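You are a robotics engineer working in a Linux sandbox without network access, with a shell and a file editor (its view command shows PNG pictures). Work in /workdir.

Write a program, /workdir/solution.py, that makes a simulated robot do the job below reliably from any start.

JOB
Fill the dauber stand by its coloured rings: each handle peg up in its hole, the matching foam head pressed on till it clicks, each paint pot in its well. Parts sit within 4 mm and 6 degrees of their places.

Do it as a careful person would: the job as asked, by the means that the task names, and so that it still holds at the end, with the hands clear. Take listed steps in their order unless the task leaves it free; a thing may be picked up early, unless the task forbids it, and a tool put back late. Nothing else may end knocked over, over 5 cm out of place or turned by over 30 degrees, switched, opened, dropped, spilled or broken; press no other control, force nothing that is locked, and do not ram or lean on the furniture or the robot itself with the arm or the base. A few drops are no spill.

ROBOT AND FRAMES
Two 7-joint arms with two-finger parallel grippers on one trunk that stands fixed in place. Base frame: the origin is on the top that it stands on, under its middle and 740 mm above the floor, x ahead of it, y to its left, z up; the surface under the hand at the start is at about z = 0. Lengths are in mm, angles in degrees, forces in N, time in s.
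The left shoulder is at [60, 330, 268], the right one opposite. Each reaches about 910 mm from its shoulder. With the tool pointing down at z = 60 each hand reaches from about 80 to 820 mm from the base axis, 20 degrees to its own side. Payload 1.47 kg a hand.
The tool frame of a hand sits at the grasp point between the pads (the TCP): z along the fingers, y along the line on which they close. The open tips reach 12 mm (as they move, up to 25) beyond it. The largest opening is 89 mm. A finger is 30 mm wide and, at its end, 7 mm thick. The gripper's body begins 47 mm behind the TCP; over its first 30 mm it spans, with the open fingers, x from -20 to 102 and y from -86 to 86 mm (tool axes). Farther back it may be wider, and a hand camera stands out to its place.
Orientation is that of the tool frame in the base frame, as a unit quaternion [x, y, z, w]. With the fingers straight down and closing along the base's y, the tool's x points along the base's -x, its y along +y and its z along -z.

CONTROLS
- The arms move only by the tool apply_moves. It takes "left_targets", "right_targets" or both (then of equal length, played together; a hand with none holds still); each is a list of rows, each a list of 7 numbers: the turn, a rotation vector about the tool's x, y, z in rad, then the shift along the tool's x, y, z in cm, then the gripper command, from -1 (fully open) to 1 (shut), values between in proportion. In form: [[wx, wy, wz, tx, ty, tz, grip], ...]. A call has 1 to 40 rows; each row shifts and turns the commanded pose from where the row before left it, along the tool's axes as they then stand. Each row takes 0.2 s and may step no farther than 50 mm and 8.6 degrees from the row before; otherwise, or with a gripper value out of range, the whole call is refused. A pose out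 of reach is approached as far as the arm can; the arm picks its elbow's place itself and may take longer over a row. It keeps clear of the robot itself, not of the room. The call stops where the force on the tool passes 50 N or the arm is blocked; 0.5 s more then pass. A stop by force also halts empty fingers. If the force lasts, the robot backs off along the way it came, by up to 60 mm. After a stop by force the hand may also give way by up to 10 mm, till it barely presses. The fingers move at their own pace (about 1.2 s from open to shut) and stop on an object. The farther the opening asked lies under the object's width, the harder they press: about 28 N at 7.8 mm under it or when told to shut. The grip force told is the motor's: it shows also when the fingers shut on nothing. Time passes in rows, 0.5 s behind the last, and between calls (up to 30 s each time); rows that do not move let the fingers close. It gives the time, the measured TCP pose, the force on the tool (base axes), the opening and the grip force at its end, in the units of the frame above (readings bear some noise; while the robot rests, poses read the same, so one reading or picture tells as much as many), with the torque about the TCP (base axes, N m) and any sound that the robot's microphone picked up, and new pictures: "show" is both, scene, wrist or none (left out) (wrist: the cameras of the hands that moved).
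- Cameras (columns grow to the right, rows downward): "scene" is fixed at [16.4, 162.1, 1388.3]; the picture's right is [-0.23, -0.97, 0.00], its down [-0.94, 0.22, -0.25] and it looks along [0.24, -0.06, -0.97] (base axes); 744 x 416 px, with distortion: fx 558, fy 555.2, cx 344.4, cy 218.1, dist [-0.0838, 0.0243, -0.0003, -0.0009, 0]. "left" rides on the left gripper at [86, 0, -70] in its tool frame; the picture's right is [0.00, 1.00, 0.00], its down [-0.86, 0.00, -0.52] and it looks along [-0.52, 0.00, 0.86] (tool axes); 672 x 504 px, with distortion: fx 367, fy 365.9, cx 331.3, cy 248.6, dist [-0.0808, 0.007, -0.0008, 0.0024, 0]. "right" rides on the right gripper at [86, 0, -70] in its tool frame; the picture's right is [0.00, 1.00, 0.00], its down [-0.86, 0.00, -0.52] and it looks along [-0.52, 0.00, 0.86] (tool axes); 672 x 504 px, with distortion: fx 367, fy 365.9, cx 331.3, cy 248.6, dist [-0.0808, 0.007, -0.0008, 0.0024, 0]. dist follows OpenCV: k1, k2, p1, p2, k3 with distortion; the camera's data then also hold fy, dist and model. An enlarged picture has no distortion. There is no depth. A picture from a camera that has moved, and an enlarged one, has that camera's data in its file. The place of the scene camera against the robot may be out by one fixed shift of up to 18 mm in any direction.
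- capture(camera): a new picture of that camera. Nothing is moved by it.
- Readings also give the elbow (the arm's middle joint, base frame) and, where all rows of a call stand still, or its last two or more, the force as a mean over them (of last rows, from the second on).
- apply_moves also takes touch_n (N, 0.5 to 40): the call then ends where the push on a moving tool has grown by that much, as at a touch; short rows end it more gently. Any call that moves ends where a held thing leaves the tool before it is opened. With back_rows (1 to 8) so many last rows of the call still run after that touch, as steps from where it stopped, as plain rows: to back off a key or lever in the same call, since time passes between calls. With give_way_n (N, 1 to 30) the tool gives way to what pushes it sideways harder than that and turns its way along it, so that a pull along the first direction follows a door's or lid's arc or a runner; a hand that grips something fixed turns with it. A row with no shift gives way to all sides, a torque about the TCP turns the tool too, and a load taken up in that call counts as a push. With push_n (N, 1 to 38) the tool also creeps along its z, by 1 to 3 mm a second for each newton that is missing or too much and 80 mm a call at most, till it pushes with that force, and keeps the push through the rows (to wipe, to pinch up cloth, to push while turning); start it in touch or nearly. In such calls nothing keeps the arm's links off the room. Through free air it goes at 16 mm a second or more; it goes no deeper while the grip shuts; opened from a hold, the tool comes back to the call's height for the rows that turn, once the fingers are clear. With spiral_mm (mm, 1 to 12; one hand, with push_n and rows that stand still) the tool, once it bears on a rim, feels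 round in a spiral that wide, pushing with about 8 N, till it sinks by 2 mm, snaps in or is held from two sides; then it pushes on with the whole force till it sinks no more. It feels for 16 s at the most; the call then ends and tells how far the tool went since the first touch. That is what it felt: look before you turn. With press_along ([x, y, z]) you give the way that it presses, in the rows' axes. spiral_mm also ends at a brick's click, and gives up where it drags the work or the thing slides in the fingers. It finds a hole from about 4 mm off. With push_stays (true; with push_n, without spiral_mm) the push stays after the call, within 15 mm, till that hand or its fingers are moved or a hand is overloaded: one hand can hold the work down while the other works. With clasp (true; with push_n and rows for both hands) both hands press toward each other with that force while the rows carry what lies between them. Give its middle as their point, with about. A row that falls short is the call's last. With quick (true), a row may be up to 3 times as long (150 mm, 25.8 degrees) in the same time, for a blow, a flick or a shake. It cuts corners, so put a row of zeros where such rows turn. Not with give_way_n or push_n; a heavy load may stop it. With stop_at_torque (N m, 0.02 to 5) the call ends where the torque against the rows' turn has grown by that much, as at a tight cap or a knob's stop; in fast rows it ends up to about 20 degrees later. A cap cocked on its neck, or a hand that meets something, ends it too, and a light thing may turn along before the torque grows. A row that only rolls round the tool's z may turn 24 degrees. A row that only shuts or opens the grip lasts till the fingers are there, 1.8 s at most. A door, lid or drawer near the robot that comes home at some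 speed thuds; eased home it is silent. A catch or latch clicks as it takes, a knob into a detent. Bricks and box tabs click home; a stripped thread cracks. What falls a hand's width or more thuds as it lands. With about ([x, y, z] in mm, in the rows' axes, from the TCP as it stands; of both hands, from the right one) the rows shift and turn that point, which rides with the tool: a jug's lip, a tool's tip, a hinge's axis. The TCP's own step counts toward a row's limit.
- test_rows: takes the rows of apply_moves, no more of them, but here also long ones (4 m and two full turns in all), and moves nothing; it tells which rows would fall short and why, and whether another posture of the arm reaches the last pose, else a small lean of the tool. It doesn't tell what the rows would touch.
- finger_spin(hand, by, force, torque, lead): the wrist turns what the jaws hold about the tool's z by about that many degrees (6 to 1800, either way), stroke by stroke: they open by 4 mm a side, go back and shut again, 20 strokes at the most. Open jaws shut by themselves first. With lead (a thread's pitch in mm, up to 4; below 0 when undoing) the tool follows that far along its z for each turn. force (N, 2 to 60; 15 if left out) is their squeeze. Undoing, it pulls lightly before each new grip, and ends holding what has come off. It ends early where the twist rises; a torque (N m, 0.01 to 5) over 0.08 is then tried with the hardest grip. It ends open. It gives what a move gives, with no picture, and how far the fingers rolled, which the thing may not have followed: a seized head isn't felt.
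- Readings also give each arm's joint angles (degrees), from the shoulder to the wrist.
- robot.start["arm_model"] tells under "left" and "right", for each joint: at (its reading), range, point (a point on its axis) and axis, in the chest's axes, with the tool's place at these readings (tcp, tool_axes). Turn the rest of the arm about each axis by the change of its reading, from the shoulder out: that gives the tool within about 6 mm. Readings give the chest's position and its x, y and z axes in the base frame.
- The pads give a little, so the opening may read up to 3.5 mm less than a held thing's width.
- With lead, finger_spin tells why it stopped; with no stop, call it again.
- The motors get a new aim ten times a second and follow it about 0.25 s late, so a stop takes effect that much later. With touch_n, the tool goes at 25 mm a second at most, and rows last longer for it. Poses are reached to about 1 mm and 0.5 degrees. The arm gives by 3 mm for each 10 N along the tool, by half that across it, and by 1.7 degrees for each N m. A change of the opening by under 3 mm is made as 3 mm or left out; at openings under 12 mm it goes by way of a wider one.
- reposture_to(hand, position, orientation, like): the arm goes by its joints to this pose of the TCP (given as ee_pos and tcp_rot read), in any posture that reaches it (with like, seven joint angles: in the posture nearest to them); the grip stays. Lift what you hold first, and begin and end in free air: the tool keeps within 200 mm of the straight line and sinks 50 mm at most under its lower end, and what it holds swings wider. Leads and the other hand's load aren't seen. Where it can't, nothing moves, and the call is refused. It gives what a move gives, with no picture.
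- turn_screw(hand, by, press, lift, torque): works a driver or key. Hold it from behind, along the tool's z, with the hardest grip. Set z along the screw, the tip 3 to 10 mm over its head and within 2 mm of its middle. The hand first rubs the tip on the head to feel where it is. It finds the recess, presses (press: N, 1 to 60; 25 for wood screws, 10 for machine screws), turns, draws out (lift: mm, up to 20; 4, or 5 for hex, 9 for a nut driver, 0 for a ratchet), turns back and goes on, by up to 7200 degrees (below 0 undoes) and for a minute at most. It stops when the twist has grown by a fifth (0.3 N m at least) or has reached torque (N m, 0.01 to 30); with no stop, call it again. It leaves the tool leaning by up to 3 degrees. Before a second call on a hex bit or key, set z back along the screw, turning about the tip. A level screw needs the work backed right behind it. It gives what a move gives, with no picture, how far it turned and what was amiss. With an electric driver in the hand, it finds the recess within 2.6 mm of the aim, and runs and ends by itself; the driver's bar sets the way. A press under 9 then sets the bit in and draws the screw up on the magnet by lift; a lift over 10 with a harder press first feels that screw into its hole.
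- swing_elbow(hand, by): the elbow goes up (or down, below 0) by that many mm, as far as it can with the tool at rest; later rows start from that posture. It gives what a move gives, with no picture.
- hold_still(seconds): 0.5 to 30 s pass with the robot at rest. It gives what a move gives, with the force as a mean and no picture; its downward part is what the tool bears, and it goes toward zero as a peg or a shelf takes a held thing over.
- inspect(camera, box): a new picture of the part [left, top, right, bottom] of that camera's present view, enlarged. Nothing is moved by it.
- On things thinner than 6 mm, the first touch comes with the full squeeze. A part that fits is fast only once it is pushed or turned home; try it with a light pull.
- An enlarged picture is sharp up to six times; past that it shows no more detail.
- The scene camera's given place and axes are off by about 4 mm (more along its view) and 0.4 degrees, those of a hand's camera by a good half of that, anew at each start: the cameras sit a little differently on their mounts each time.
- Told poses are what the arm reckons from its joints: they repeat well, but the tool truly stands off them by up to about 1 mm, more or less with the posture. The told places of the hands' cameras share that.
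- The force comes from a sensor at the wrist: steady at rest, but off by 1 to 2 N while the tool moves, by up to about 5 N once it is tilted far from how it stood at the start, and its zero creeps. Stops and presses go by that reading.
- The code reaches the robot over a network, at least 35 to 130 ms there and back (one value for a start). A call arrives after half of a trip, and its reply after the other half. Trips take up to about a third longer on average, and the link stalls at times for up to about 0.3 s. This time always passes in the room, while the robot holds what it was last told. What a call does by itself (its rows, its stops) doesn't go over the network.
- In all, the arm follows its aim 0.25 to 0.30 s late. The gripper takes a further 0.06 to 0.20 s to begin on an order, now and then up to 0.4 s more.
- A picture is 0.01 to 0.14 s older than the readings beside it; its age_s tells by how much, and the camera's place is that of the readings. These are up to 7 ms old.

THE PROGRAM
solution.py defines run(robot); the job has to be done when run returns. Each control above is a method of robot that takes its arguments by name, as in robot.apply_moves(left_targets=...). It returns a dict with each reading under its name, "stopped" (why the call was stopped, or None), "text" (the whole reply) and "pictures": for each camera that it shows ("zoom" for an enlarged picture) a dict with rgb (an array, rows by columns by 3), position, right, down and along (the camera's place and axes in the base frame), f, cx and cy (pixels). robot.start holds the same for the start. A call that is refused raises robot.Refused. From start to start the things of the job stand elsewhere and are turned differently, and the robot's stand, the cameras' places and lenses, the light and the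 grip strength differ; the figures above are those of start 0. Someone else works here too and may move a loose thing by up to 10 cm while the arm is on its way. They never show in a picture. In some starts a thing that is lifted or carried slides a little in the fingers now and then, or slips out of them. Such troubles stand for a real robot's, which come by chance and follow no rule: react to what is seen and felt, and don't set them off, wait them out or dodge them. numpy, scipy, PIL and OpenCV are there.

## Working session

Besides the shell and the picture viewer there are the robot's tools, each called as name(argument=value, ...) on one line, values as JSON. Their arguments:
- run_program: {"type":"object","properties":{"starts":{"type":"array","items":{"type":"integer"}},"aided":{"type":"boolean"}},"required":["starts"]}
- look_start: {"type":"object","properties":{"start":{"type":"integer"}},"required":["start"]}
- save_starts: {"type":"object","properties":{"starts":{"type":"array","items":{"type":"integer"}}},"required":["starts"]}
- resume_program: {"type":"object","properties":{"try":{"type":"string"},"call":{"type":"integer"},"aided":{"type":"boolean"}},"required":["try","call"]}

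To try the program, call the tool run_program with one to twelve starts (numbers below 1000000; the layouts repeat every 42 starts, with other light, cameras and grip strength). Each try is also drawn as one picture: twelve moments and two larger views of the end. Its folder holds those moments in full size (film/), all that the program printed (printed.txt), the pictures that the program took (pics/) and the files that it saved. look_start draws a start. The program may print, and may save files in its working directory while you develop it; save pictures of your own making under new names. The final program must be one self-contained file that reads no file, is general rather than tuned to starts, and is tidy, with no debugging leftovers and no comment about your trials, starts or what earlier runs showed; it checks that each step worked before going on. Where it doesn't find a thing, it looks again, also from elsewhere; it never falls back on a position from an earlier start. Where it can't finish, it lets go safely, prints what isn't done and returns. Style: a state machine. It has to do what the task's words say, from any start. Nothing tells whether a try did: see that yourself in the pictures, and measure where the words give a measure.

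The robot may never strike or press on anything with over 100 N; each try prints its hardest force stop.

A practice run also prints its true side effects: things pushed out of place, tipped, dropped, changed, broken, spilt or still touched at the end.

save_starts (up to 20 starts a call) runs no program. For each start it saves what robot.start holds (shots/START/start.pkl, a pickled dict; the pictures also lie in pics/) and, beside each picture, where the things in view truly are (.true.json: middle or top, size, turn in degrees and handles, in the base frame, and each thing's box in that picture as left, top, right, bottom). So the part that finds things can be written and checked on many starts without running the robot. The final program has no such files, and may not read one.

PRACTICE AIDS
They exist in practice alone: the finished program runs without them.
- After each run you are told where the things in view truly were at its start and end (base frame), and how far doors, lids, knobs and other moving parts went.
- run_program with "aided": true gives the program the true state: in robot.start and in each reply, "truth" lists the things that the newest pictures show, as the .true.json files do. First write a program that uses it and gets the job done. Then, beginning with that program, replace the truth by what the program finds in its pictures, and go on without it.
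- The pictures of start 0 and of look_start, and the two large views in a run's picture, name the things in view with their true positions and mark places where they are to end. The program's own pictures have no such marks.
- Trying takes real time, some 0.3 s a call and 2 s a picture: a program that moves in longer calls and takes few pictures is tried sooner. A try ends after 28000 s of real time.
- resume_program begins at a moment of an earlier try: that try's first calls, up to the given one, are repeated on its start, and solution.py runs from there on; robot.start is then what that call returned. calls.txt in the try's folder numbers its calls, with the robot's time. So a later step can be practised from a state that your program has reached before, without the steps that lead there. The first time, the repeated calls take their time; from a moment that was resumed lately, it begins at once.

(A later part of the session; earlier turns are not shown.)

```bash
cd /workdir && cat src/p0_head.py src/p1_sight.py
```

```text
"""Fill the dauber stand: handles into their holes, foam heads onto the pegs, pots into their wells.

The job is a state machine (class Job).  It rests on three layers:
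  Eyes   finds the stand and the parts by fitting their outlines to the hand cameras' pictures,
  Room   tells how far a hand or an arm stays from everything around it,
  Rig    plans and drives the two arms.
Lengths are in mm, angles in degrees unless a name says otherwise, forces in N; all in the base frame.
"""
import math
from collections import Counter, defaultdict, namedtuple
from dataclasses import dataclass
from enum import Enum, auto
from itertools import islice, product

import cv2
import numpy as np
from scipy.optimize import least_squares, linear_sum_assignment
from scipy.spatial.transform import Rotation

HANDS = ("left", "right")
COLOURS = ("white", "pink", "purple", "red", "green")
KINDS = ("handle", "head", "pot")

# The board and the stand.  The stand's x runs from its wells to its holes, its y along the rows.
BOARD_TOP, BOARD_HALF = 9.0, np.array([175.0, 410.0])
STAND_HALF, STAND_STEP = np.array([52.0, 160.0]), 2.0
SLOT_Y = np.array([-128.0, -64.0, 0.0, 64.0, 128.0])
HOLE_X, HOLE_TOP, HOLE_FLOOR, HOLE_RING = 29.0, 49.0, 17.0, 17.0
WELL_X, WELL_TOP, WELL_FLOOR, WELL_RING = -26.0, 27.0, 15.0, 24.0
SOCKET_RADIUS, SOCKET_TOP = 16.0, 33.0
RINGS = ((HOLE_X, HOLE_TOP, HOLE_RING), (WELL_X, WELL_TOP, WELL_RING))
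COLLAR_TOP = 86.0                   # above a handle's foot; the head comes to sit on it

FULL_OPENING = 89.0
UP = np.array([0.0, 0.0, 1.0])
POINTING_DOWN = np.diag([-1.0, 1.0, -1.0])

Pose = namedtuple("Pose", "p R")


# ---------------------------------------------------------------------------------------- geometry

def unit(v):
    v = np.asarray(v, float)
    return v / np.maximum(np.linalg.norm(v, axis=-1, keepdims=True), 1e-12)


def select(table, keep):
    """Some rows of a named tuple of arrays."""
    return type(table)(*(column[keep] for column in table))


def turn(rotvec):
    return Rotation.from_rotvec(rotvec).as_matrix()


def rotvec_of(matrix):
    return Rotation.from_matrix(matrix).as_rotvec()


def about_z(degrees):
    return turn(np.multiply.outer(np.radians(degrees), UP))


def wrapped(degrees):
    return (degrees + 180.0) % 360.0 - 180.0


def angle_between(a, b):
    return math.degrees(math.acos(np.clip(np.dot(unit(a), unit(b)), -1.0, 1.0)))


def frame_around(axis):
    """A rotation whose z column is the axis and whose y column is level."""
    return about_z(math.degrees(math.atan2(axis[1], axis[0]))) @ turn([0.0, math.radians(angle_between(axis, UP)), 0.0])


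def righting(axis):
    """The least rotation that sets an axis upright."""
    return turn(unit(np.cross(axis, UP)) * math.radians(angle_between(axis, UP)))


def placed(pose, points):
    return points @ pose.R.T + pose.p


def joined(outer, inner):
    """A pose that is given in the frame of another, in the base frame."""
    return Pose(placed(outer, inner.p), outer.R @ inner.R)


def relative(outer, pose):
    return Pose((pose.p - outer.p) @ outer.R, outer.R.T @ pose.R)


def circle(count):
    angles = (np.arange(count) + 0.5) * 2 * math.pi / count
    return np.column_stack([np.cos(angles), np.sin(angles), np.zeros(count)])


def level_grid(xs, ys, z):
    return np.stack(np.meshgrid(xs, ys, [z], indexing="ij"), axis=-1)[:, :, 0]


def tool_axes(yaw, lean=0.0):
    """Fingers down, closing level.  At yaw 0 the camera is on the robot's side; a lean above 0 lowers it."""
    return about_z(yaw) @ turn([0.0, -math.radians(lean), 0.0]) @ POINTING_DOWN


def yaw_of(R):
    return math.degrees(math.atan2(-R[0, 1], R[1, 1]))


def between(a, b, steps, laps=0):
    """Poses along the straight way from a to b (without a); laps adds whole turns about the vertical."""
    swing = wrapped(yaw_of(b.R) - yaw_of(a.R)) + 360.0 * laps
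    rest = rotvec_of(a.R.T @ about_z(-swing) @ b.R)
    share = np.arange(1, steps + 1) / steps
    return Pose(a.p + np.outer(share, b.p - a.p), about_z(share * swing) @ a.R @ turn(np.outer(share, rest)))


def steps_between(a, b, step_mm, step_degrees, laps=0):
    swing = wrapped(yaw_of(b.R) - yaw_of(a.R)) + 360.0 * laps
    rest = math.degrees(np.linalg.norm(rotvec_of(a.R.T @ about_z(-swing) @ b.R)))
    return max(1, math.ceil(np.linalg.norm(b.p - a.p) / step_mm), math.ceil((abs(swing) + rest) / step_degrees))


@dataclass
class Place:
    """Where a flat-standing thing is: its middle on the table and its turn."""
    xy: np.ndarray
    yaw: float

    @property
    def pose(self):
        return Pose(np.append(self.xy, 0.0), about_z(self.yaw))

    def to_base(self, local):
        return np.asarray(local, float) @ about_z(self.yaw).T + np.append(self.xy, 0.0)

    def to_local(self, points):
        return (np.asarray(points, float) - np.append(self.xy, 0.0)) @ about_z(self.yaw)


# ---------------------------------------------------------------------------------------- pictures and shapes

MATERIALS = COLOURS + ("black", "wood", "brown", "any", "painted")
WHITE, PINK, PURPLE, RED, GREEN, BLACK, WOOD, BROWN, ANY, PAINTED = range(len(MATERIALS))
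OWN, BACKGROUND = -1, -2            # in a profile: the part's own colour; beside an outline: whatever lies behind

# Profiles from the foot up: (height, radius, material of the band that starts there).
PROFILES = {
    "pot": [(0, 0, OWN), (0.01, 15.8, OWN), (1.2, 16.9, OWN), (12, 17.1, WHITE), (30.3, 17, ANY), (33.1, 16.9, BLACK),
            (44.3, 16.9, BLACK), (45, 16, BLACK), (45.01, 11.6, OWN), (45.02, 0, OWN)],
    "head": [(0.02, 0, ANY), (0.01, 4, WHITE), (0, 16.6, WHITE), (12, 16.6, WHITE), (12.01, 15, OWN), (15.9, 19.7, OWN),
             (21, 20.3, OWN), (30.1, 20.3, OWN), (34.4, 18.2, OWN), (39.1, 14.5, OWN), (41.9, 9.3, OWN), (42.5, 0, OWN)],
    "handle": [(0, 0, OWN), (0.01, 5.9, OWN), (80, 5.9, WOOD), (80.01, 10, WOOD), (86, 10, WOOD), (86.01, 4, WOOD),
               (96, 3.8, WOOD), (96.01, 0, WOOD)],
}
PROFILES["handle in socket"] = [(0, 0, BROWN), (0.01, 15.8, BROWN), (23.8, 15.9, BROWN), (23.81, 5.9, OWN),
                                *PROFILES["handle"][2:]]

Edges = namedtuple("Edges", "points across inner outer")    # `across` points from the inner side to the outer
Outline = namedtuple("Outline", "edges patches materials")  # patches are spots well inside, of these materials


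def ramp(x, zero, one):
    return np.clip((x - zero) / (one - zero), 0.0, 1.0)


class Solid:
    """A solid of revolution about its z axis, made of conical bands."""
    SPACING = 2.6

    def __init__(self, profile, colour):
        self.heights, self.radii, materials = np.array(profile, float).T
        self.materials = np.append(np.where(materials == OWN, colour, materials)[:-1].astype(int), BACKGROUND)
        self.slopes = np.diff(self.radii) / np.diff(self.heights)
        self.length, self.radius = self.heights.max(), self.radii.max()
        self.middle = self.length / 2 * UP
        rims = [(circle(int(2 * math.pi * r / self.SPACING)), h, r) for h, r in zip(self.heights, self.radii) if r > 1]
        self.rim_points = np.vstack([ring * r + h * UP for ring, h, r in rims])
        self.rim_tangents = np.vstack([np.cross(UP, ring) for ring, _, _ in rims])
        counts = np.ceil(np.hypot(np.diff(self.heights), np.diff(self.radii)) / self.SPACING).astype(int)
        counts[np.abs(self.slopes) > 20] = 0
        self.side_bands = np.repeat(np.arange(len(counts)), counts)
        self.side_heights = np.concatenate([h + (np.arange(n) + 0.5) / max(n, 1) * rise
                                            for h, rise, n in zip(self.heights, np.diff(self.heights), counts)])

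    def radius_at(self, height):
        """The radius that each band's cone has at a height."""
        return self.radii[:-1] + self.slopes * (height - self.heights[:-1])

    def rest_height(self, axis):
        """How high the middle lies above the floor when the solid rests with its axis so."""
        return np.max(self.radii * math.hypot(axis[0], axis[1]) - (self.heights - self.middle[2]) * axis[2])

    def cast(self, eye, targets):
        """The material that the eye sees toward each target, and how far behind the target it lies."""
        rays = unit(targets - eye)
        rho, lift = self.radius_at(eye[2]), rays[:, 2:] * self.slopes
        a = 1.0 - rays[:, 2:] ** 2 - lift ** 2
        b = rays[:, :2] @ eye[:2, None] - lift * rho
        with np.errstate(invalid="ignore", divide="ignore"):
            root = np.sqrt(b * b - a * (eye[:2] @ eye[:2] - rho ** 2))
            depths = np.stack([(-b - root) / a, (-b + root) / a])
            heights = eye[2] + depths * rays[:, 2:]
            on_band = (heights - self.heights[:-1]) * (heights - self.heights[1:]) <= 0
        depths = np.where(on_band, depths, 1e6).min(axis=0)
        nearest = depths.min(axis=1)
        bands = np.where(nearest < 1e6, depths.argmin(axis=1), -1)
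        return self.materials[bands], nearest - np.linalg.norm(targets - eye, axis=1)

    def outline(self, eye, margin):
        """The edges that an eye sees, with the materials that lie a margin to either side of them."""
        bands, heights = self.side_bands, self.side_heights
        cosine = self.radius_at(eye[2])[bands] / max(math.hypot(eye[0], eye[1]), 1e-6)
        bands, heights, cosine = (np.tile(x[np.abs(cosine) < 1], 2) for x in (bands, heights, cosine))
        angles = math.atan2(eye[1], eye[0]) + np.arccos(cosine) * np.repeat([1, -1], len(bands) // 2)
        radial = np.column_stack([np.cos(angles), np.sin(angles), np.zeros(len(angles))])
        radii = self.radii[bands] + self.slopes[bands] * (heights - self.heights[bands])
        points = np.vstack([self.rim_points, radial * radii[:, None] + heights[:, None] * UP])
        tangents = np.vstack([self.rim_tangents, radial * self.slopes[bands, None] + UP])
        across = unit(np.cross(tangents, points - eye))
        (one, one_depth), (two, two_depth) = (self.cast(eye, points + side * across) for side in (-0.02, 0.02))
        keep = (one != two) & (np.minimum(one_depth, two_depth) > -2.5)
        points, across = points[keep], across[keep] * np.where(one[keep] == BACKGROUND, -1.0, 1.0)[:, None]
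        inner, outer = (self.cast(eye, points + side * across)[0] for side in (-margin, margin))
        edges = select(Edges(points, across, inner, outer), (inner != outer) & (inner != BACKGROUND))
        spine = np.outer(np.clip(edges.points[::2, 2], self.radius, self.length - self.radius), UP)
        patches = 0.45 * edges.points[::2] + 0.55 * spine
        materials = self.cast(eye, patches)[0]
        return Outline(edges, patches[materials >= 0], materials[materials >= 0])

    @staticmethod
    def along(edges, sight):
        return np.cross(edges.across, sight)


class Flat:
    """Edges that lie level and look the same from everywhere."""

    def __init__(self, points, across, inner, outer, inset):
        inner, outer = (np.broadcast_to(material, len(points)) for material in (inner, outer))
        self.whole = Outline(Edges(points, across, inner, outer), (points - inset * across)[::3], inner[::3])
        self.middle = points.mean(axis=0)

    def outline(self, eye, margin):
        return self.whole

    @staticmethod
    def along(edges, sight):
        return np.cross(edges.across, UP)


def ring_shape(colours):
    """The outer edges of the stand's coloured rings, in the stand's frame."""
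    rings = [(circle(int(1.6 * rim)), rim, np.array([x, y, z]), colour)
             for y, colour in zip(SLOT_Y, colours) for x, z, rim in RINGS]
    return Flat(np.vstack([centre + rim * ring for ring, rim, centre, _ in rings]), np.vstack([r[0] for r in rings]),
                np.concatenate([[colour] * len(ring) for ring, _, _, colour in rings]), WOOD, 2.6)


def board_shape():
    """The edges of the board's top, in the board's frame."""
    points, across = [], []
    for axis in (0, 1):
        for side in (-1.0, 1.0):
            for position in np.arange(15.0 - BOARD_HALF[1 - axis], BOARD_HALF[1 - axis], 20.0):
                points.append([*np.roll([side * BOARD_HALF[axis], position], axis), BOARD_TOP])
                across.append([*np.roll([side, 0.0], axis), 0.0])
    return Flat(np.array(points), np.array(across), WOOD, ANY, 8.0)


def paint_and_wood(red, blue):
    """Log colour ratios, split into the share that light from the wood leaves as it is and the share that it adds to."""
    return 0.87 * red + 0.49 * blue, 0.49 * red - 0.87 * blue


class Camera:
    """What is known of a hand's camera: where it sits on the tool and how it renders white."""
    TILT = 31.0

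    def __init__(self):
        self.told_mount = Pose(np.array([86.0, 0.0, -70.0]), turn([0.0, -math.radians(self.TILT), 0.0]) @ about_z(90.0))
        self.mount = self.told_mount
        self.cast = np.zeros(2, np.float32)


class Picture:
    """A hand camera's picture, with the tool's pose and what each pixel's colour looks like."""
    SIDE = 2.5                      # pixels from an edge at which the colours beside it are read
    WOOD_CHROMA = np.array([0.112, -0.233])

    def __init__(self, data, camera, tcp, opening):
        self.camera = camera
        self.tool = Pose(tcp, np.column_stack([data["right"], data["down"], data["along"]]) @ camera.told_mount.R.T)
        self.focal, self.centre = np.array([data["f"], data["fy"]]), np.array([data["cx"], data["cy"]])
        self.distortion = np.array(data["dist"], float)
        self.rgb = cv2.GaussianBlur(data["rgb"].astype(np.float32), (0, 0), 0.7)
        self.size = np.array(self.rgb.shape[1::-1])
        self.free = np.zeros(self.rgb.shape[:2], bool)
        self.free[4:-4, 4:-4] = True
        self.cover_fingers(opening)
        self.classify()

    # -- geometry

    @property
    def pose(self):
        mount = self.camera.mount
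        return Pose(placed(self.tool, mount.p), self.tool.R @ mount.R)

    def project(self, points):
        pose = self.pose
        local = (points - pose.p) @ pose.R
        x, y = np.moveaxis(np.clip(local[..., :2] / np.maximum(local[..., 2:], 1.0), -1.6, 1.6), -1, 0)
        k1, k2, p1, p2, _ = self.distortion
        r2 = x * x + y * y
        gain = 1.0 + r2 * (k1 + k2 * r2)
        return np.stack([x * gain + 2 * p1 * x * y + p2 * (r2 + 2 * x * x),
                         y * gain + 2 * p2 * x * y + p1 * (r2 + 2 * y * y)], axis=-1) * self.focal + self.centre

    def at_height(self, pixels, z):
        """The points at a height that some pixels show."""
        plain = (np.asarray(pixels, float).reshape(-1, 1, 2) - self.centre) / self.focal
        plain = cv2.undistortPoints(plain, np.eye(3), self.distortion)[:, 0]
        pose = self.pose
        rays = np.column_stack([plain, np.ones(len(plain))]) @ pose.R.T
        return pose.p + rays * ((z - pose.p[2]) / np.minimum(rays[:, 2], -0.05))[:, None]

    def mm_per_pixel(self, point):
        return np.linalg.norm(point - self.pose.p) / self.focal[0]

    def cover(self, points):
        """Leave out the pixels behind a convex body."""
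        hull, mask = cv2.convexHull(self.project(points).astype(np.int32)), np.zeros(self.free.shape, np.uint8)
        cv2.fillConvexPoly(mask, hull, 1)
        self.free &= cv2.polylines(mask, [hull], True, 1, 9) == 0

    def cover_fingers(self, opening):
        tip, half = fingertip(opening), opening / 2
        for side in (-1, 1):
            for sections in (((0, 1, 7), (-13, 1, 11), (-38, 1, 16)),
                             ((-28, 6, 15), (-38, 5, 24), (-50, 5, 28), (-62, 12, 40))):
                corners = [(x, side * (half + y), tip + z) for z, *ys in sections for y in ys for x in (-15, 15)]
                self.cover(placed(self.tool, np.array(corners)))

    def lookup(self, table, pixels, *more):
        columns, rows = np.moveaxis(np.clip(np.rint(pixels), 0, self.size - 1).astype(int), -1, 0)
        return table[(rows, columns, *more)]

    # -- colour

    def classify(self):
        logs = np.log(self.rgb + 4.0)
        self.chroma = logs[..., ::2] - logs[..., 1:2] - self.camera.cast
        light = logs.mean(axis=2)
        light -= np.percentile(light[self.free], 65)
        red, blue = self.chroma[..., 0], self.chroma[..., 1]
        paint, woodiness = paint_and_wood(red, blue)
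        woodiness += 0.17 * np.minimum(light, 0.0)
        hue = np.degrees(np.arctan2(blue + 0.12, red - 0.05))

        def hues(low, high):
            return ramp(hue, low - 4.0, low + 4.0) * ramp(hue, high + 4.0, high - 4.0)

        plain, dull = ramp(np.abs(paint), 0.25, 0.13), ramp(np.abs(paint), 0.42, 0.27)
        self.likeness = np.stack([
            plain * ramp(woodiness, 0.22, 0.12) * ramp(light, -1.1, -0.7),
            ramp(paint, 0.17, 0.3) * hues(19.0, 47.0),
            ramp(paint, 0.12, 0.25) * hues(47.0, 110.0),
            ramp(paint, 0.2, 0.35) * hues(-30.0, 21.0),
            ramp(paint, -0.12, -0.25),
            dull * ramp(light, -0.35, -0.6),
            plain * ramp(woodiness, 0.08, 0.16),
            dull * ramp(light, -0.2, -0.45) * ramp(woodiness, -0.15, -0.03),
            np.ones_like(light)], axis=2).astype(np.float16)

    def balance_on_wood(self):
        """Set the camera's white by the board, which makes up the warmer half of a view from high above."""
        chroma = self.chroma[self.free]
        woodiness = paint_and_wood(*chroma.T)[1]
        self.camera.cast += np.median(chroma[woodiness > woodiness.mean()], axis=0) - self.WOOD_CHROMA
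        self.classify()

    def looks_like(self, material, pixels):
        return self.lookup(self.likeness, pixels, np.minimum(material, ANY)).astype(float)

    def colours_at(self, pixels):
        flat = pixels.reshape(len(pixels), -1, 2).astype(np.float32)
        return cv2.remap(self.rgb, flat, None, cv2.INTER_LINEAR,
                         borderMode=cv2.BORDER_REPLICATE).reshape(*pixels.shape[:-1], 3)

    def side_agreement(self, pixels, normals, inner, outer):
        """How well the colours on both sides of some edge pixels suit the materials expected there."""
        inside, outside = pixels - self.SIDE * normals, pixels + self.SIDE * normals
        stands_out = np.where((inner > WHITE) & (inner < BLACK), 1.0, 0.0)
        beyond = np.where(outer == BACKGROUND, 1.0 - stands_out * self.looks_like(inner, outside),
                          self.looks_like(outer, outside))
        return (0.1 + 0.9 * self.looks_like(inner, inside)) * (0.2 + 0.8 * beyond)


def contrast(one, two):
    """From 0 for two like colours to 1 for a plain edge."""
    step = np.linalg.norm(one - two, axis=-1) / (np.linalg.norm(one + two, axis=-1) / 2 + 30.0)
    return step ** 2 / (step ** 2 + 0.05 ** 2)


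class Sighting:
    """A shape at a pose, as one picture would show it; `hidden` tells which points other things cover."""

    def __init__(self, picture, shape, pose, hidden=None):
        self.picture, self.pose = picture, pose
        scale = picture.mm_per_pixel(placed(pose, shape.middle))
        eye = np.linalg.solve(pose.R, picture.pose.p - pose.p)
        edges, patches, materials = shape.outline(eye, Picture.SIDE * scale)
        points = placed(pose, np.vstack([edges.points, patches]))
        pixels = picture.project(points)
        seen = picture.lookup(picture.free, pixels)
        if hidden is not None and seen.any():
            seen[seen] = ~hidden(points[seen], picture.pose.p)
        on_edges, on_patches = seen[:len(edges.points)], seen[len(edges.points):]
        self.share = on_edges.mean() if len(on_edges) else 0.0
        self.edges, self.pixels = select(edges, on_edges), pixels[:len(on_edges)][on_edges]
        self.patches, self.materials = pixels[len(on_edges):][on_patches], materials[on_patches]
        along = shape.along(self.edges, unit(self.edges.points - eye))
        ahead = picture.project(placed(pose, self.edges.points + 0.1 * along)) - self.pixels
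        aside = picture.project(placed(pose, self.edges.points + 0.1 * self.edges.across)) - self.pixels
        self.normals = unit(ahead[:, ::-1] * [1.0, -1.0])
        self.normals *= np.sign((self.normals * aside).sum(axis=1))[:, None]
        self.found = self.quality = None

    def is_usable(self):
        return len(self.pixels) >= 12 and len(self.patches) >= 3

    def patch_agreement(self, shifts):
        return self.picture.looks_like(self.materials, self.patches + shifts[:, None]).mean(axis=1)

    def slide(self, reach, step):
        """The shift within some pixels at which the outline suits the picture best, and its score there."""
        line = np.arange(-(reach // step), reach // step + 1) * step
        shifts = np.stack(np.meshgrid(line, line), axis=-1).reshape(-1, 2)
        every = slice(None, None, max(1, len(self.pixels) // 50))
        edges, normals, pixels = select(self.edges, every), self.normals[every], self.pixels[every] + shifts[:, None]
        sides = (self.picture.lookup(self.picture.rgb, pixels + side * normals) for side in (-0.8 * step, 0.8 * step))
        fitting = contrast(*sides) * self.picture.side_agreement(pixels, normals, edges.inner, edges.outer)
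        scores = fitting.mean(axis=1) * np.sqrt(self.patch_agreement(shifts))
        return shifts[scores.argmax()], scores.max()

    def match(self, reach):
        """Find each edge in the picture, within some pixels across it."""
        offsets = np.arange(-reach - 1.5, reach + 1.6, 0.5)
        pixels = self.pixels[:, None] + offsets[:, None] * self.normals[:, None]
        along = self.normals[:, None, ::-1] * [1.0, -1.0]
        colours = sum(self.picture.colours_at(pixels + side * along) for side in (-1.2, 0.0, 1.2)) / 3
        slope = np.linalg.norm(colours[:, 4:] - colours[:, :-4], axis=2)
        before, here, after = slope[:, :-2], slope[:, 1:-1], slope[:, 2:]
        quality = contrast(colours[:, 5:-1], colours[:, 1:-5]) * (here >= before) * (here > after)
        quality *= self.picture.side_agreement(pixels[:, 3:-3], self.normals[:, None],
                                               self.edges.inner[:, None], self.edges.outer[:, None])
        rank = quality * np.sqrt(np.sqrt(here)) / (1.0 + (offsets[3:-3] / reach) ** 2)
        best = np.arange(len(rank)), rank.argmax(axis=1)
        bend = np.minimum(before[best] + after[best] - 2 * here[best], -1e-6)
        offset = offsets[3:-3][best[1]] + np.clip(0.25 * (before[best] - after[best]) / bend, -0.25, 0.25)
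        self.found, self.quality = self.pixels + offset[:, None] * self.normals, quality[best]
        return self

    def misses(self, pose):
        """Pixels by which the edges of the shape at a pose miss those found."""
        return ((self.picture.project(placed(pose, self.edges.points)) - self.found) * self.normals).sum(axis=1)

    def score(self):
        """From 0 to 1: how much of the outline the picture bears out."""
        if not self.is_usable():
            return 0.0
        closeness = np.exp(-0.5 * (self.match(2.5).misses(self.pose) / 1.3) ** 2)
        return float((self.quality * closeness).mean() * np.sqrt(self.patch_agreement(np.zeros((1, 2)))[0]))


def fit(shape, pictures, pose_of, start, prior, reaches, hidden=None):
    """The parameters at which a shape's edges lie best on those in the pictures.

    pose_of maps parameters to a pose; prior maps them to misses in units of their spread.
    """
    x = np.array(start, float)
    for reach in reaches:
        pose = pose_of(x)
        sightings = [Sighting(picture, shape, pose, hidden) for picture in pictures]
        sightings = [sighting.match(reach) for sighting in sightings if sighting.is_usable()]
        if not sightings:
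            break
        weights = np.sqrt(np.concatenate([sighting.quality for sighting in sightings]))
        tolerance = max(0.6, reach / 4)

        def residuals(x):
            pose = pose_of(x)
            misses = np.concatenate([sighting.misses(pose) for sighting in sightings])
            softened = np.sign(misses) * tolerance * np.sqrt(np.log1p((misses / tolerance) ** 2))
            return np.concatenate([weights * softened, prior(x)])

        x = least_squares(residuals, x, method="lm", xtol=1e-3, ftol=1e-3, max_nfev=12 * (len(x) + 1)).x
    return x
```

```bash
cd /workdir && cat src/p2_room.py
```

```text
# ---------------------------------------------------------------------------------------- arms and room

class Arm:
    """Kinematics of one arm.  Joint vectors come in batches, (n, 7), in radians."""
    HAND_HULL = np.array([[0, 42, 0, 31], [0, -42, 0, 31], [0, 72, -63, 28], [0, -72, -63, 28], [90, 0, -80, 32],
                          [-25, 0, -100, 47], [0, 0, -146, 59.0]])

    def __init__(self, model, chest):
        self.at = np.radians(model["at"])
        self.limits = np.radians(model["range"])
        self.points = np.array(model["point"]) + chest
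        self.axes = unit(model["axis"])
        self.tcp = np.array(model["tcp"]) + chest
        self.tool = Rotation.from_matrix(np.transpose(model["tool_axes"])).as_matrix()
        self.skews = np.cross(np.eye(3), self.axes[:, None, :])
        self.shoulder = self.points[0]
        self.sense = np.sign(self.axes[0, 2])

    def forward(self, q):
        """Points on the joints' axes, the axes, and the tool's pose."""
        angles = (q - self.at)[:, :, None, None]
        turns = np.eye(3) + np.sin(angles) * self.skews + (1 - np.cos(angles)) * (self.skews @ self.skews)
        R, t = np.broadcast_to(np.eye(3), (len(q), 3, 3)), np.zeros((len(q), 3))
        points, axes = np.empty((len(q), 7, 3)), np.empty((len(q), 7, 3))
        for i in range(7):
            points[:, i], axes[:, i] = R @ self.points[i] + t, R @ self.axes[i]
            R = R @ turns[:, i]
            t = points[:, i] - R @ self.points[i]
        return points, axes, Pose(R @ self.tcp + t, R @ self.tool)

    def linearise(self, q, goal):
        points, axes, tool = self.forward(q)
        jacobian = np.concatenate([np.cross(axes, tool.p[:, None] - points) / 300.0, axes], axis=2)
        error = np.concatenate([(goal.p - tool.p) / 300.0, rotvec_of(goal.R @ tool.R.transpose(0, 2, 1))], axis=1)
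        return jacobian.transpose(0, 2, 1), error

    def approach(self, q, goal, rounds):
        """Least joint motion toward the goal, as the arm itself does it; also the error left."""
        for _ in range(rounds):
            jacobian, error = self.linearise(q, goal)
            back = jacobian.transpose(0, 2, 1)
            step = (back @ np.linalg.solve(jacobian @ back + 1e-5 * np.eye(6), error[:, :, None]))[:, :, 0]
            q = q + step / np.maximum(1.0, np.abs(step).max(axis=1, keepdims=True) / 0.5)
        return q, np.linalg.norm(error, axis=1)

    def slide(self, q, starts, ends):
        """The postures after a straight shift of the tool."""
        for share in (0.5, 1.0, 1.0):
            q, _ = self.approach(q, Pose(starts.p + share * (ends.p - starts.p), ends.R), 2)
        return q

    def follow(self, q, path):
        """The postures along a path of poses, or None where the arm could not follow it smoothly."""
        postures = [q]
        for p, R in zip(*path):
            q, error = self.approach(q[None], Pose(p, R), 3)
            q = q[0]
            if error[0] > 0.03 or self.slack(q) < 2.0 or np.abs(q - postures[-1]).max() > 0.6:
                return None
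            postures.append(q)
        return np.array(postures[1:])

    def swivel(self, q, heading):
        """Postures, step by step, that keep the tool in place while the first joint comes nearer to a heading."""
        postures, wanted = [q], self.sense * math.radians(heading)
        tool = self.forward(q[None])[2]
        for _ in range(25):
            free = np.linalg.svd(self.linearise(q[None], tool)[0][0])[2][-1]
            q = self.approach(q + 0.15 * np.sign(free[0] * (wanted - q[0])) * free[None], tool, 3)[0][0]
            if abs(wanted - q[0]) > abs(wanted - postures[-1][0]) - 0.01 or self.slack(q) < 10.0:
                break
            postures.append(q)
        return postures

    def postures_for(self, goals):
        """Postures with the elbow in different places for each goal: (index of the goal, posture)."""
        swivels = np.radians([-80, -55, -30, 0, 30, 55, 80])
        index = np.repeat(np.arange(len(goals.p)), len(swivels))
        goal = select(goals, index)
        swivel = np.tile(swivels, len(goals.p))
        wrist = goal.p - 247.0 * goal.R[:, :, 2] - self.shoulder
        reach = np.hypot(wrist[:, 0], wrist[:, 1])
        q = np.tile(np.radians([0.0, 0.0, 0.0, 0.0, 0.0, 60.0, 0.0]), (len(index), 1))
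        q[:, 0], q[:, 2] = self.sense * np.arctan2(wrist[:, 1], wrist[:, 0]) + swivel, -swivel
        q[:, 1] = np.radians(np.interp(reach, [150, 400, 700], [-55, -10, 50]))
        q[:, 3] = np.radians(np.interp(reach, [150, 400, 700], [165, 135, 50]))
        _, axes, tool = self.forward(q)
        side, wanted = tool.R[:, :, 1], goal.R[:, :, 1]
        q[:, 6] = np.arctan2((np.cross(side, wanted) * axes[:, 6]).sum(axis=1), (side * wanted).sum(axis=1))
        q, error = self.approach(q, goal, 10)
        q[:, ::2] = np.radians(wrapped(np.degrees(q[:, ::2])))
        good = (error < 1e-3) & (self.slack(q) > 4.0)
        return index[good], q[good]

    def slack(self, q):
        """Degrees to the nearest joint limit."""
        return np.degrees(np.minimum(q - self.limits[:, 0], self.limits[:, 1] - q).min(axis=-1))

    def awkwardness(self, q):
        """Grows near joint limits and singular postures, and as the elbow drops to a side."""
        points, _, tool = self.forward(q)
        ease = np.linalg.svd(self.linearise(q, tool)[0], compute_uv=False)[:, -1]
        return (np.maximum(0.0, 14.0 - self.slack(q)) + 150.0 * np.maximum(0.0, 0.2 - ease)
                + 0.05 * np.maximum(0.0, 520.0 - points[:, 3, 2]))

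    def balls(self, q):
        """Balls that wrap the links from the upper arm to the wrist: centres (n, k, 3), radii (k,)."""
        points, axes, tool = self.forward(q)
        shoulder, upper, elbow, wrist, flange = (points[:, i] for i in (0, 2, 3, 4, 6))
        crook = wrist + axes[:, 4] * ((elbow - wrist) * axes[:, 4]).sum(axis=1, keepdims=True)
        knuckle = flange - 97.0 * tool.R[:, :, 2]
        centres = [shoulder + share * (upper - shoulder) for share in (0.35, 0.7)] + [elbow]
        centres += [crook + share * (wrist - crook) for share in (0.1, 0.35, 0.6, 0.8, 1.0)]
        centres += [knuckle, (knuckle + flange) / 2]
        return np.stack(centres, axis=1), np.array([70.0, 70, 85, 65, 60, 62, 70, 68, 55, 50]), tool

    def hull(self, q):
        """The same from the pedestal to the fingers, as wide as the robot itself keeps one arm from the other."""
        (points, axes, _), (links, radii, tool) = self.forward(q), self.balls(q)
        shoulder, across, along = points[:, 0], axes[:, 1], unit(points[:, 2] - points[:, 0])
        base = [shoulder - depth * UP for depth in (210.0, 145.0, 85.0, 0.0)]
        base += [shoulder + side * aside * across + up * along
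                 for aside, up in ((82.0, 0.0), (57.0, 92.0)) for side in (-1, 1)]
        hand = tool.p[:, None] + self.HAND_HULL[:, :3] @ tool.R.transpose(0, 2, 1)
        return (np.concatenate([np.stack(base, axis=1), links, hand], axis=1),
                np.concatenate([[74.0, 65, 65, 65, 52, 52, 69, 69], radii, self.HAND_HULL[:, 3]]))


def fingertip(opening):
    """How far the fingertips reach beyond the TCP; they swing on 55 mm links."""
    return math.sqrt(55.0 ** 2 - (opening / 2 - 9.0) ** 2) - 30.0


def hand_balls(opening):
    """The hand as balls (x, y, z, radius) in the tool frame; the thin fingers are a cloud of points."""
    tip, half = fingertip(opening), opening / 2
    balls = [(92, 0, -80, 22), (60, 0, -103, 13), (-47, 0, -89, 19), (-47, 0, -108, 19),
             (0, 0, -130, 42), (0, 0, -165, 45)]
    for side in (-1, 1):
        for back, thickness in ((0, 7), (12, 11), (25, 14), (38, 20)):
            balls += [(x, side * (half + y), tip - back, 0) for x in (-15, 0, 15) for y in (0, thickness)]
        balls += [(0, side * (half + 21), tip - 60, 15), (0, side * max(half + 28, 45), tip - 82, 15),
                  (0, side * 22, -72, 26), (0, side * 25, -100, 32)]
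    return np.array(balls, float)


def gap_to_box(points, low, high):
    outside = np.maximum(np.asarray(low) - points, points - np.asarray(high))
    return np.linalg.norm(np.maximum(outside, 0.0), axis=-1) + np.minimum(outside.max(axis=-1), 0.0)


def gap_to_pillars(points, pillars):
    """Distance to the nearest of some upright cylinders (x, y, radius, bottom, top)."""
    x, y, radius, bottom, top = np.transpose(pillars)
    out = np.hypot(points[..., 0, None] - x, points[..., 1, None] - y) - radius
    over = np.maximum(points[..., 2, None] - top, bottom - points[..., 2, None])
    gaps = np.hypot(np.maximum(out, 0.0), np.maximum(over, 0.0)) + np.minimum(np.maximum(out, over), 0.0)
    return gaps.min(axis=-1)


def gap_to_rod(points, a, b):
    a, b = np.asarray(a, float), np.asarray(b, float)
    share = np.clip((points - a) @ (b - a) / ((b - a) @ (b - a)), 0.0, 1.0)
    return np.linalg.norm(points - a - share[..., None] * (b - a), axis=-1)


class Room:
    """Everything that the hands and arms have to keep clear of."""
    WALL_BEYOND_BOARD = 150.0       # the room's walls run this close past the board's left and far edges
    SILL_DEPTH, SILL_Z, SILL_END = 50.0, (240.0, 295.0), 130.0
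    GUARD = 98.0                    # the robot itself keeps a hand's flanks this far from a pedestal's axis

    def __init__(self, shoulders, leftmost):
        self.shoulders = shoulders
        self.leftmost = leftmost        # how far left the robot reached at the start
        self.stand = self.board = None
        self.parts = {}
        self.sockets = []

    def move_stand(self, place):
        """Note the stand's place; what has been put into it goes along."""
        for part in self.parts.values():
            if part.placed:
                part.put(joined(place.pose, relative(self.stand.pose, part.pose)))
        self.stand = place

    def floor_at(self, point):
        on_stand = self.stand.to_local(point)
        if np.all(np.abs(on_stand[:2]) < STAND_HALF):
            return HOLE_TOP if on_stand[0] > STAND_STEP else WELL_TOP
        return BOARD_TOP if self.on_board_by(point) > 0 else 0.0

    def on_board_by(self, point):
        """How far inside the board's outline a point lies; below 0 outside."""
        return float((BOARD_HALF - np.abs(self.board.to_local(point)[:2])).min())

    def wall_limits(self):
        if self.board is None:
            return 720.0, self.leftmost + 5.0
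        return self.board.xy + BOARD_HALF + self.WALL_BEYOND_BOARD

    def work_area(self):
        """The ranges of x and y in which a part may lie."""
        x, y = self.board.xy
        return (0.0, x + BOARD_HALF[0] + 110.0), (y - BOARD_HALF[1] - 190.0, y + BOARD_HALF[1] + 135.0)

    def pillars(self, skip):
        """The upright cylinders that the parts and the empty sockets take up."""
        pillars = [(*xy, SOCKET_RADIUS, -50.0, SOCKET_TOP) for xy in self.sockets]
        pillars += [pillar for part in self.parts.values() if part not in skip for pillar in part.pillars]
        return np.reshape(pillars, (-1, 5))

    def free_spots(self, skip):
        """Spots on the board, and the level distance from each to the nearest thing."""
        xs, ys = (np.arange(35.0 - half, half - 34.0, 35.0) for half in BOARD_HALF)
        spots = self.board.to_base(level_grid(xs, ys, BOARD_TOP).reshape(-1, 3))
        gaps = gap_to_box(self.stand.to_local(spots)[:, :2], -STAND_HALF, STAND_HALF)
        for x, y, radius, _, _ in self.pillars(skip):
            gaps = np.minimum(gaps, np.hypot(spots[:, 0] - x, spots[:, 1] - y) - radius)
        return spots, gaps

    def gap_to_things(self, points, skip=()):
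        """Distance to the table and what is on it.  Before the survey, all below 160 mm counts as taken."""
        if self.board is None:
            return points[..., 2] - 160.0
        low = points[..., 2] < 260.0
        gaps = np.where(low, points[..., 2], points[..., 2] - 150.0)
        near = points[low]
        if len(near):
            on_stand = self.stand.to_local(near)
            found = [gaps[low], gap_to_box(self.board.to_local(near), [*-BOARD_HALF, -50.0], [*BOARD_HALF, BOARD_TOP]),
                     gap_to_box(on_stand, [*-STAND_HALF, -50.0], [*STAND_HALF, WELL_TOP]),
                     gap_to_box(on_stand, [STAND_STEP, -STAND_HALF[1], -50.0], [*STAND_HALF, HOLE_TOP])]
            pillars = self.pillars(skip)
            close = gap_to_box(pillars[:, :2], near[:, :2].min(axis=0), near[:, :2].max(axis=0)) < 130.0
            if close.any():
                found.append(gap_to_pillars(near, pillars[close]))
            gaps[low] = np.min(found, axis=0)
        return gaps

    def hides(self, points, eye, skip=()):
        """Which points the eye cannot see for the things in front of them."""
        steps = np.concatenate([np.arange(2.0, 20.0, 3.0), np.arange(20.0, 170.0, 8.0)])
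        rays = points[:, None] + steps[:, None] * unit(eye - points)[:, None]
        return (self.gap_to_things(rays, skip).min(axis=1) < -0.5) | (self.gap_to_robot(rays[:, 7::3]).min(axis=1) < 0.0)

    def gap_to_walls(self, points):
        far, left = self.wall_limits()
        sill = gap_to_box(points, [-900.0, left - self.SILL_DEPTH, self.SILL_Z[0]],
                          [self.SILL_END, left + 100.0, self.SILL_Z[1]])
        return np.minimum(np.minimum(far - points[..., 0], left - points[..., 1]), sill)

    def gap_to_trunk(self, points):
        """Distance to the mast between the arms."""
        return np.min([gap_to_pillars(points, [(0.0, 0.0, 50.0, -50.0, 60.0)]),
                       gap_to_box(points, [-100.0, -28.0, 50.0], [70.0, 28.0, 125.0]),
                       gap_to_rod(points, [-7.0, 0.0, 135.0], [-165.0, 0.0, 740.0]) - 20.0], axis=0)

    def gap_to_pedestal(self, points, hand):
        x, y = self.shoulders[hand][:2]
        return gap_to_pillars(points, [(x, y, 64.0, -50.0, 15.0), (x, y, 48.0, -50.0, 170.0),
                                       (x, y, 85.0, 170.0, 320.0)])

    def gap_to_robot(self, points):
        return np.min([self.gap_to_trunk(points), *(self.gap_to_pedestal(points, hand) for hand in HANDS)], axis=0)

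    def hand_clearance(self, poses, balls, skip=()):
        """For each tool pose, the least room around the hand."""
        points = poses.p[:, None] + balls[:, :3] @ poses.R.transpose(0, 2, 1)
        gaps = self.gap_to_things(points, skip) - balls[:, 3]
        stout = balls[:, 3] > 0
        gaps[:, stout] -= 3.0
        fixed = np.minimum(self.gap_to_robot(points) - 4.0, self.gap_to_walls(points))
        flanks = poses.p[:, None, :2] + np.array([[-55.0], [55.0]]) * poses.R[:, None, :2, 1]
        guarded = [np.linalg.norm(flanks - shoulder[:2], axis=2) - self.GUARD for shoulder in self.shoulders.values()]
        return np.hstack([gaps, fixed - balls[:, 3], *guarded]).min(axis=1)
```

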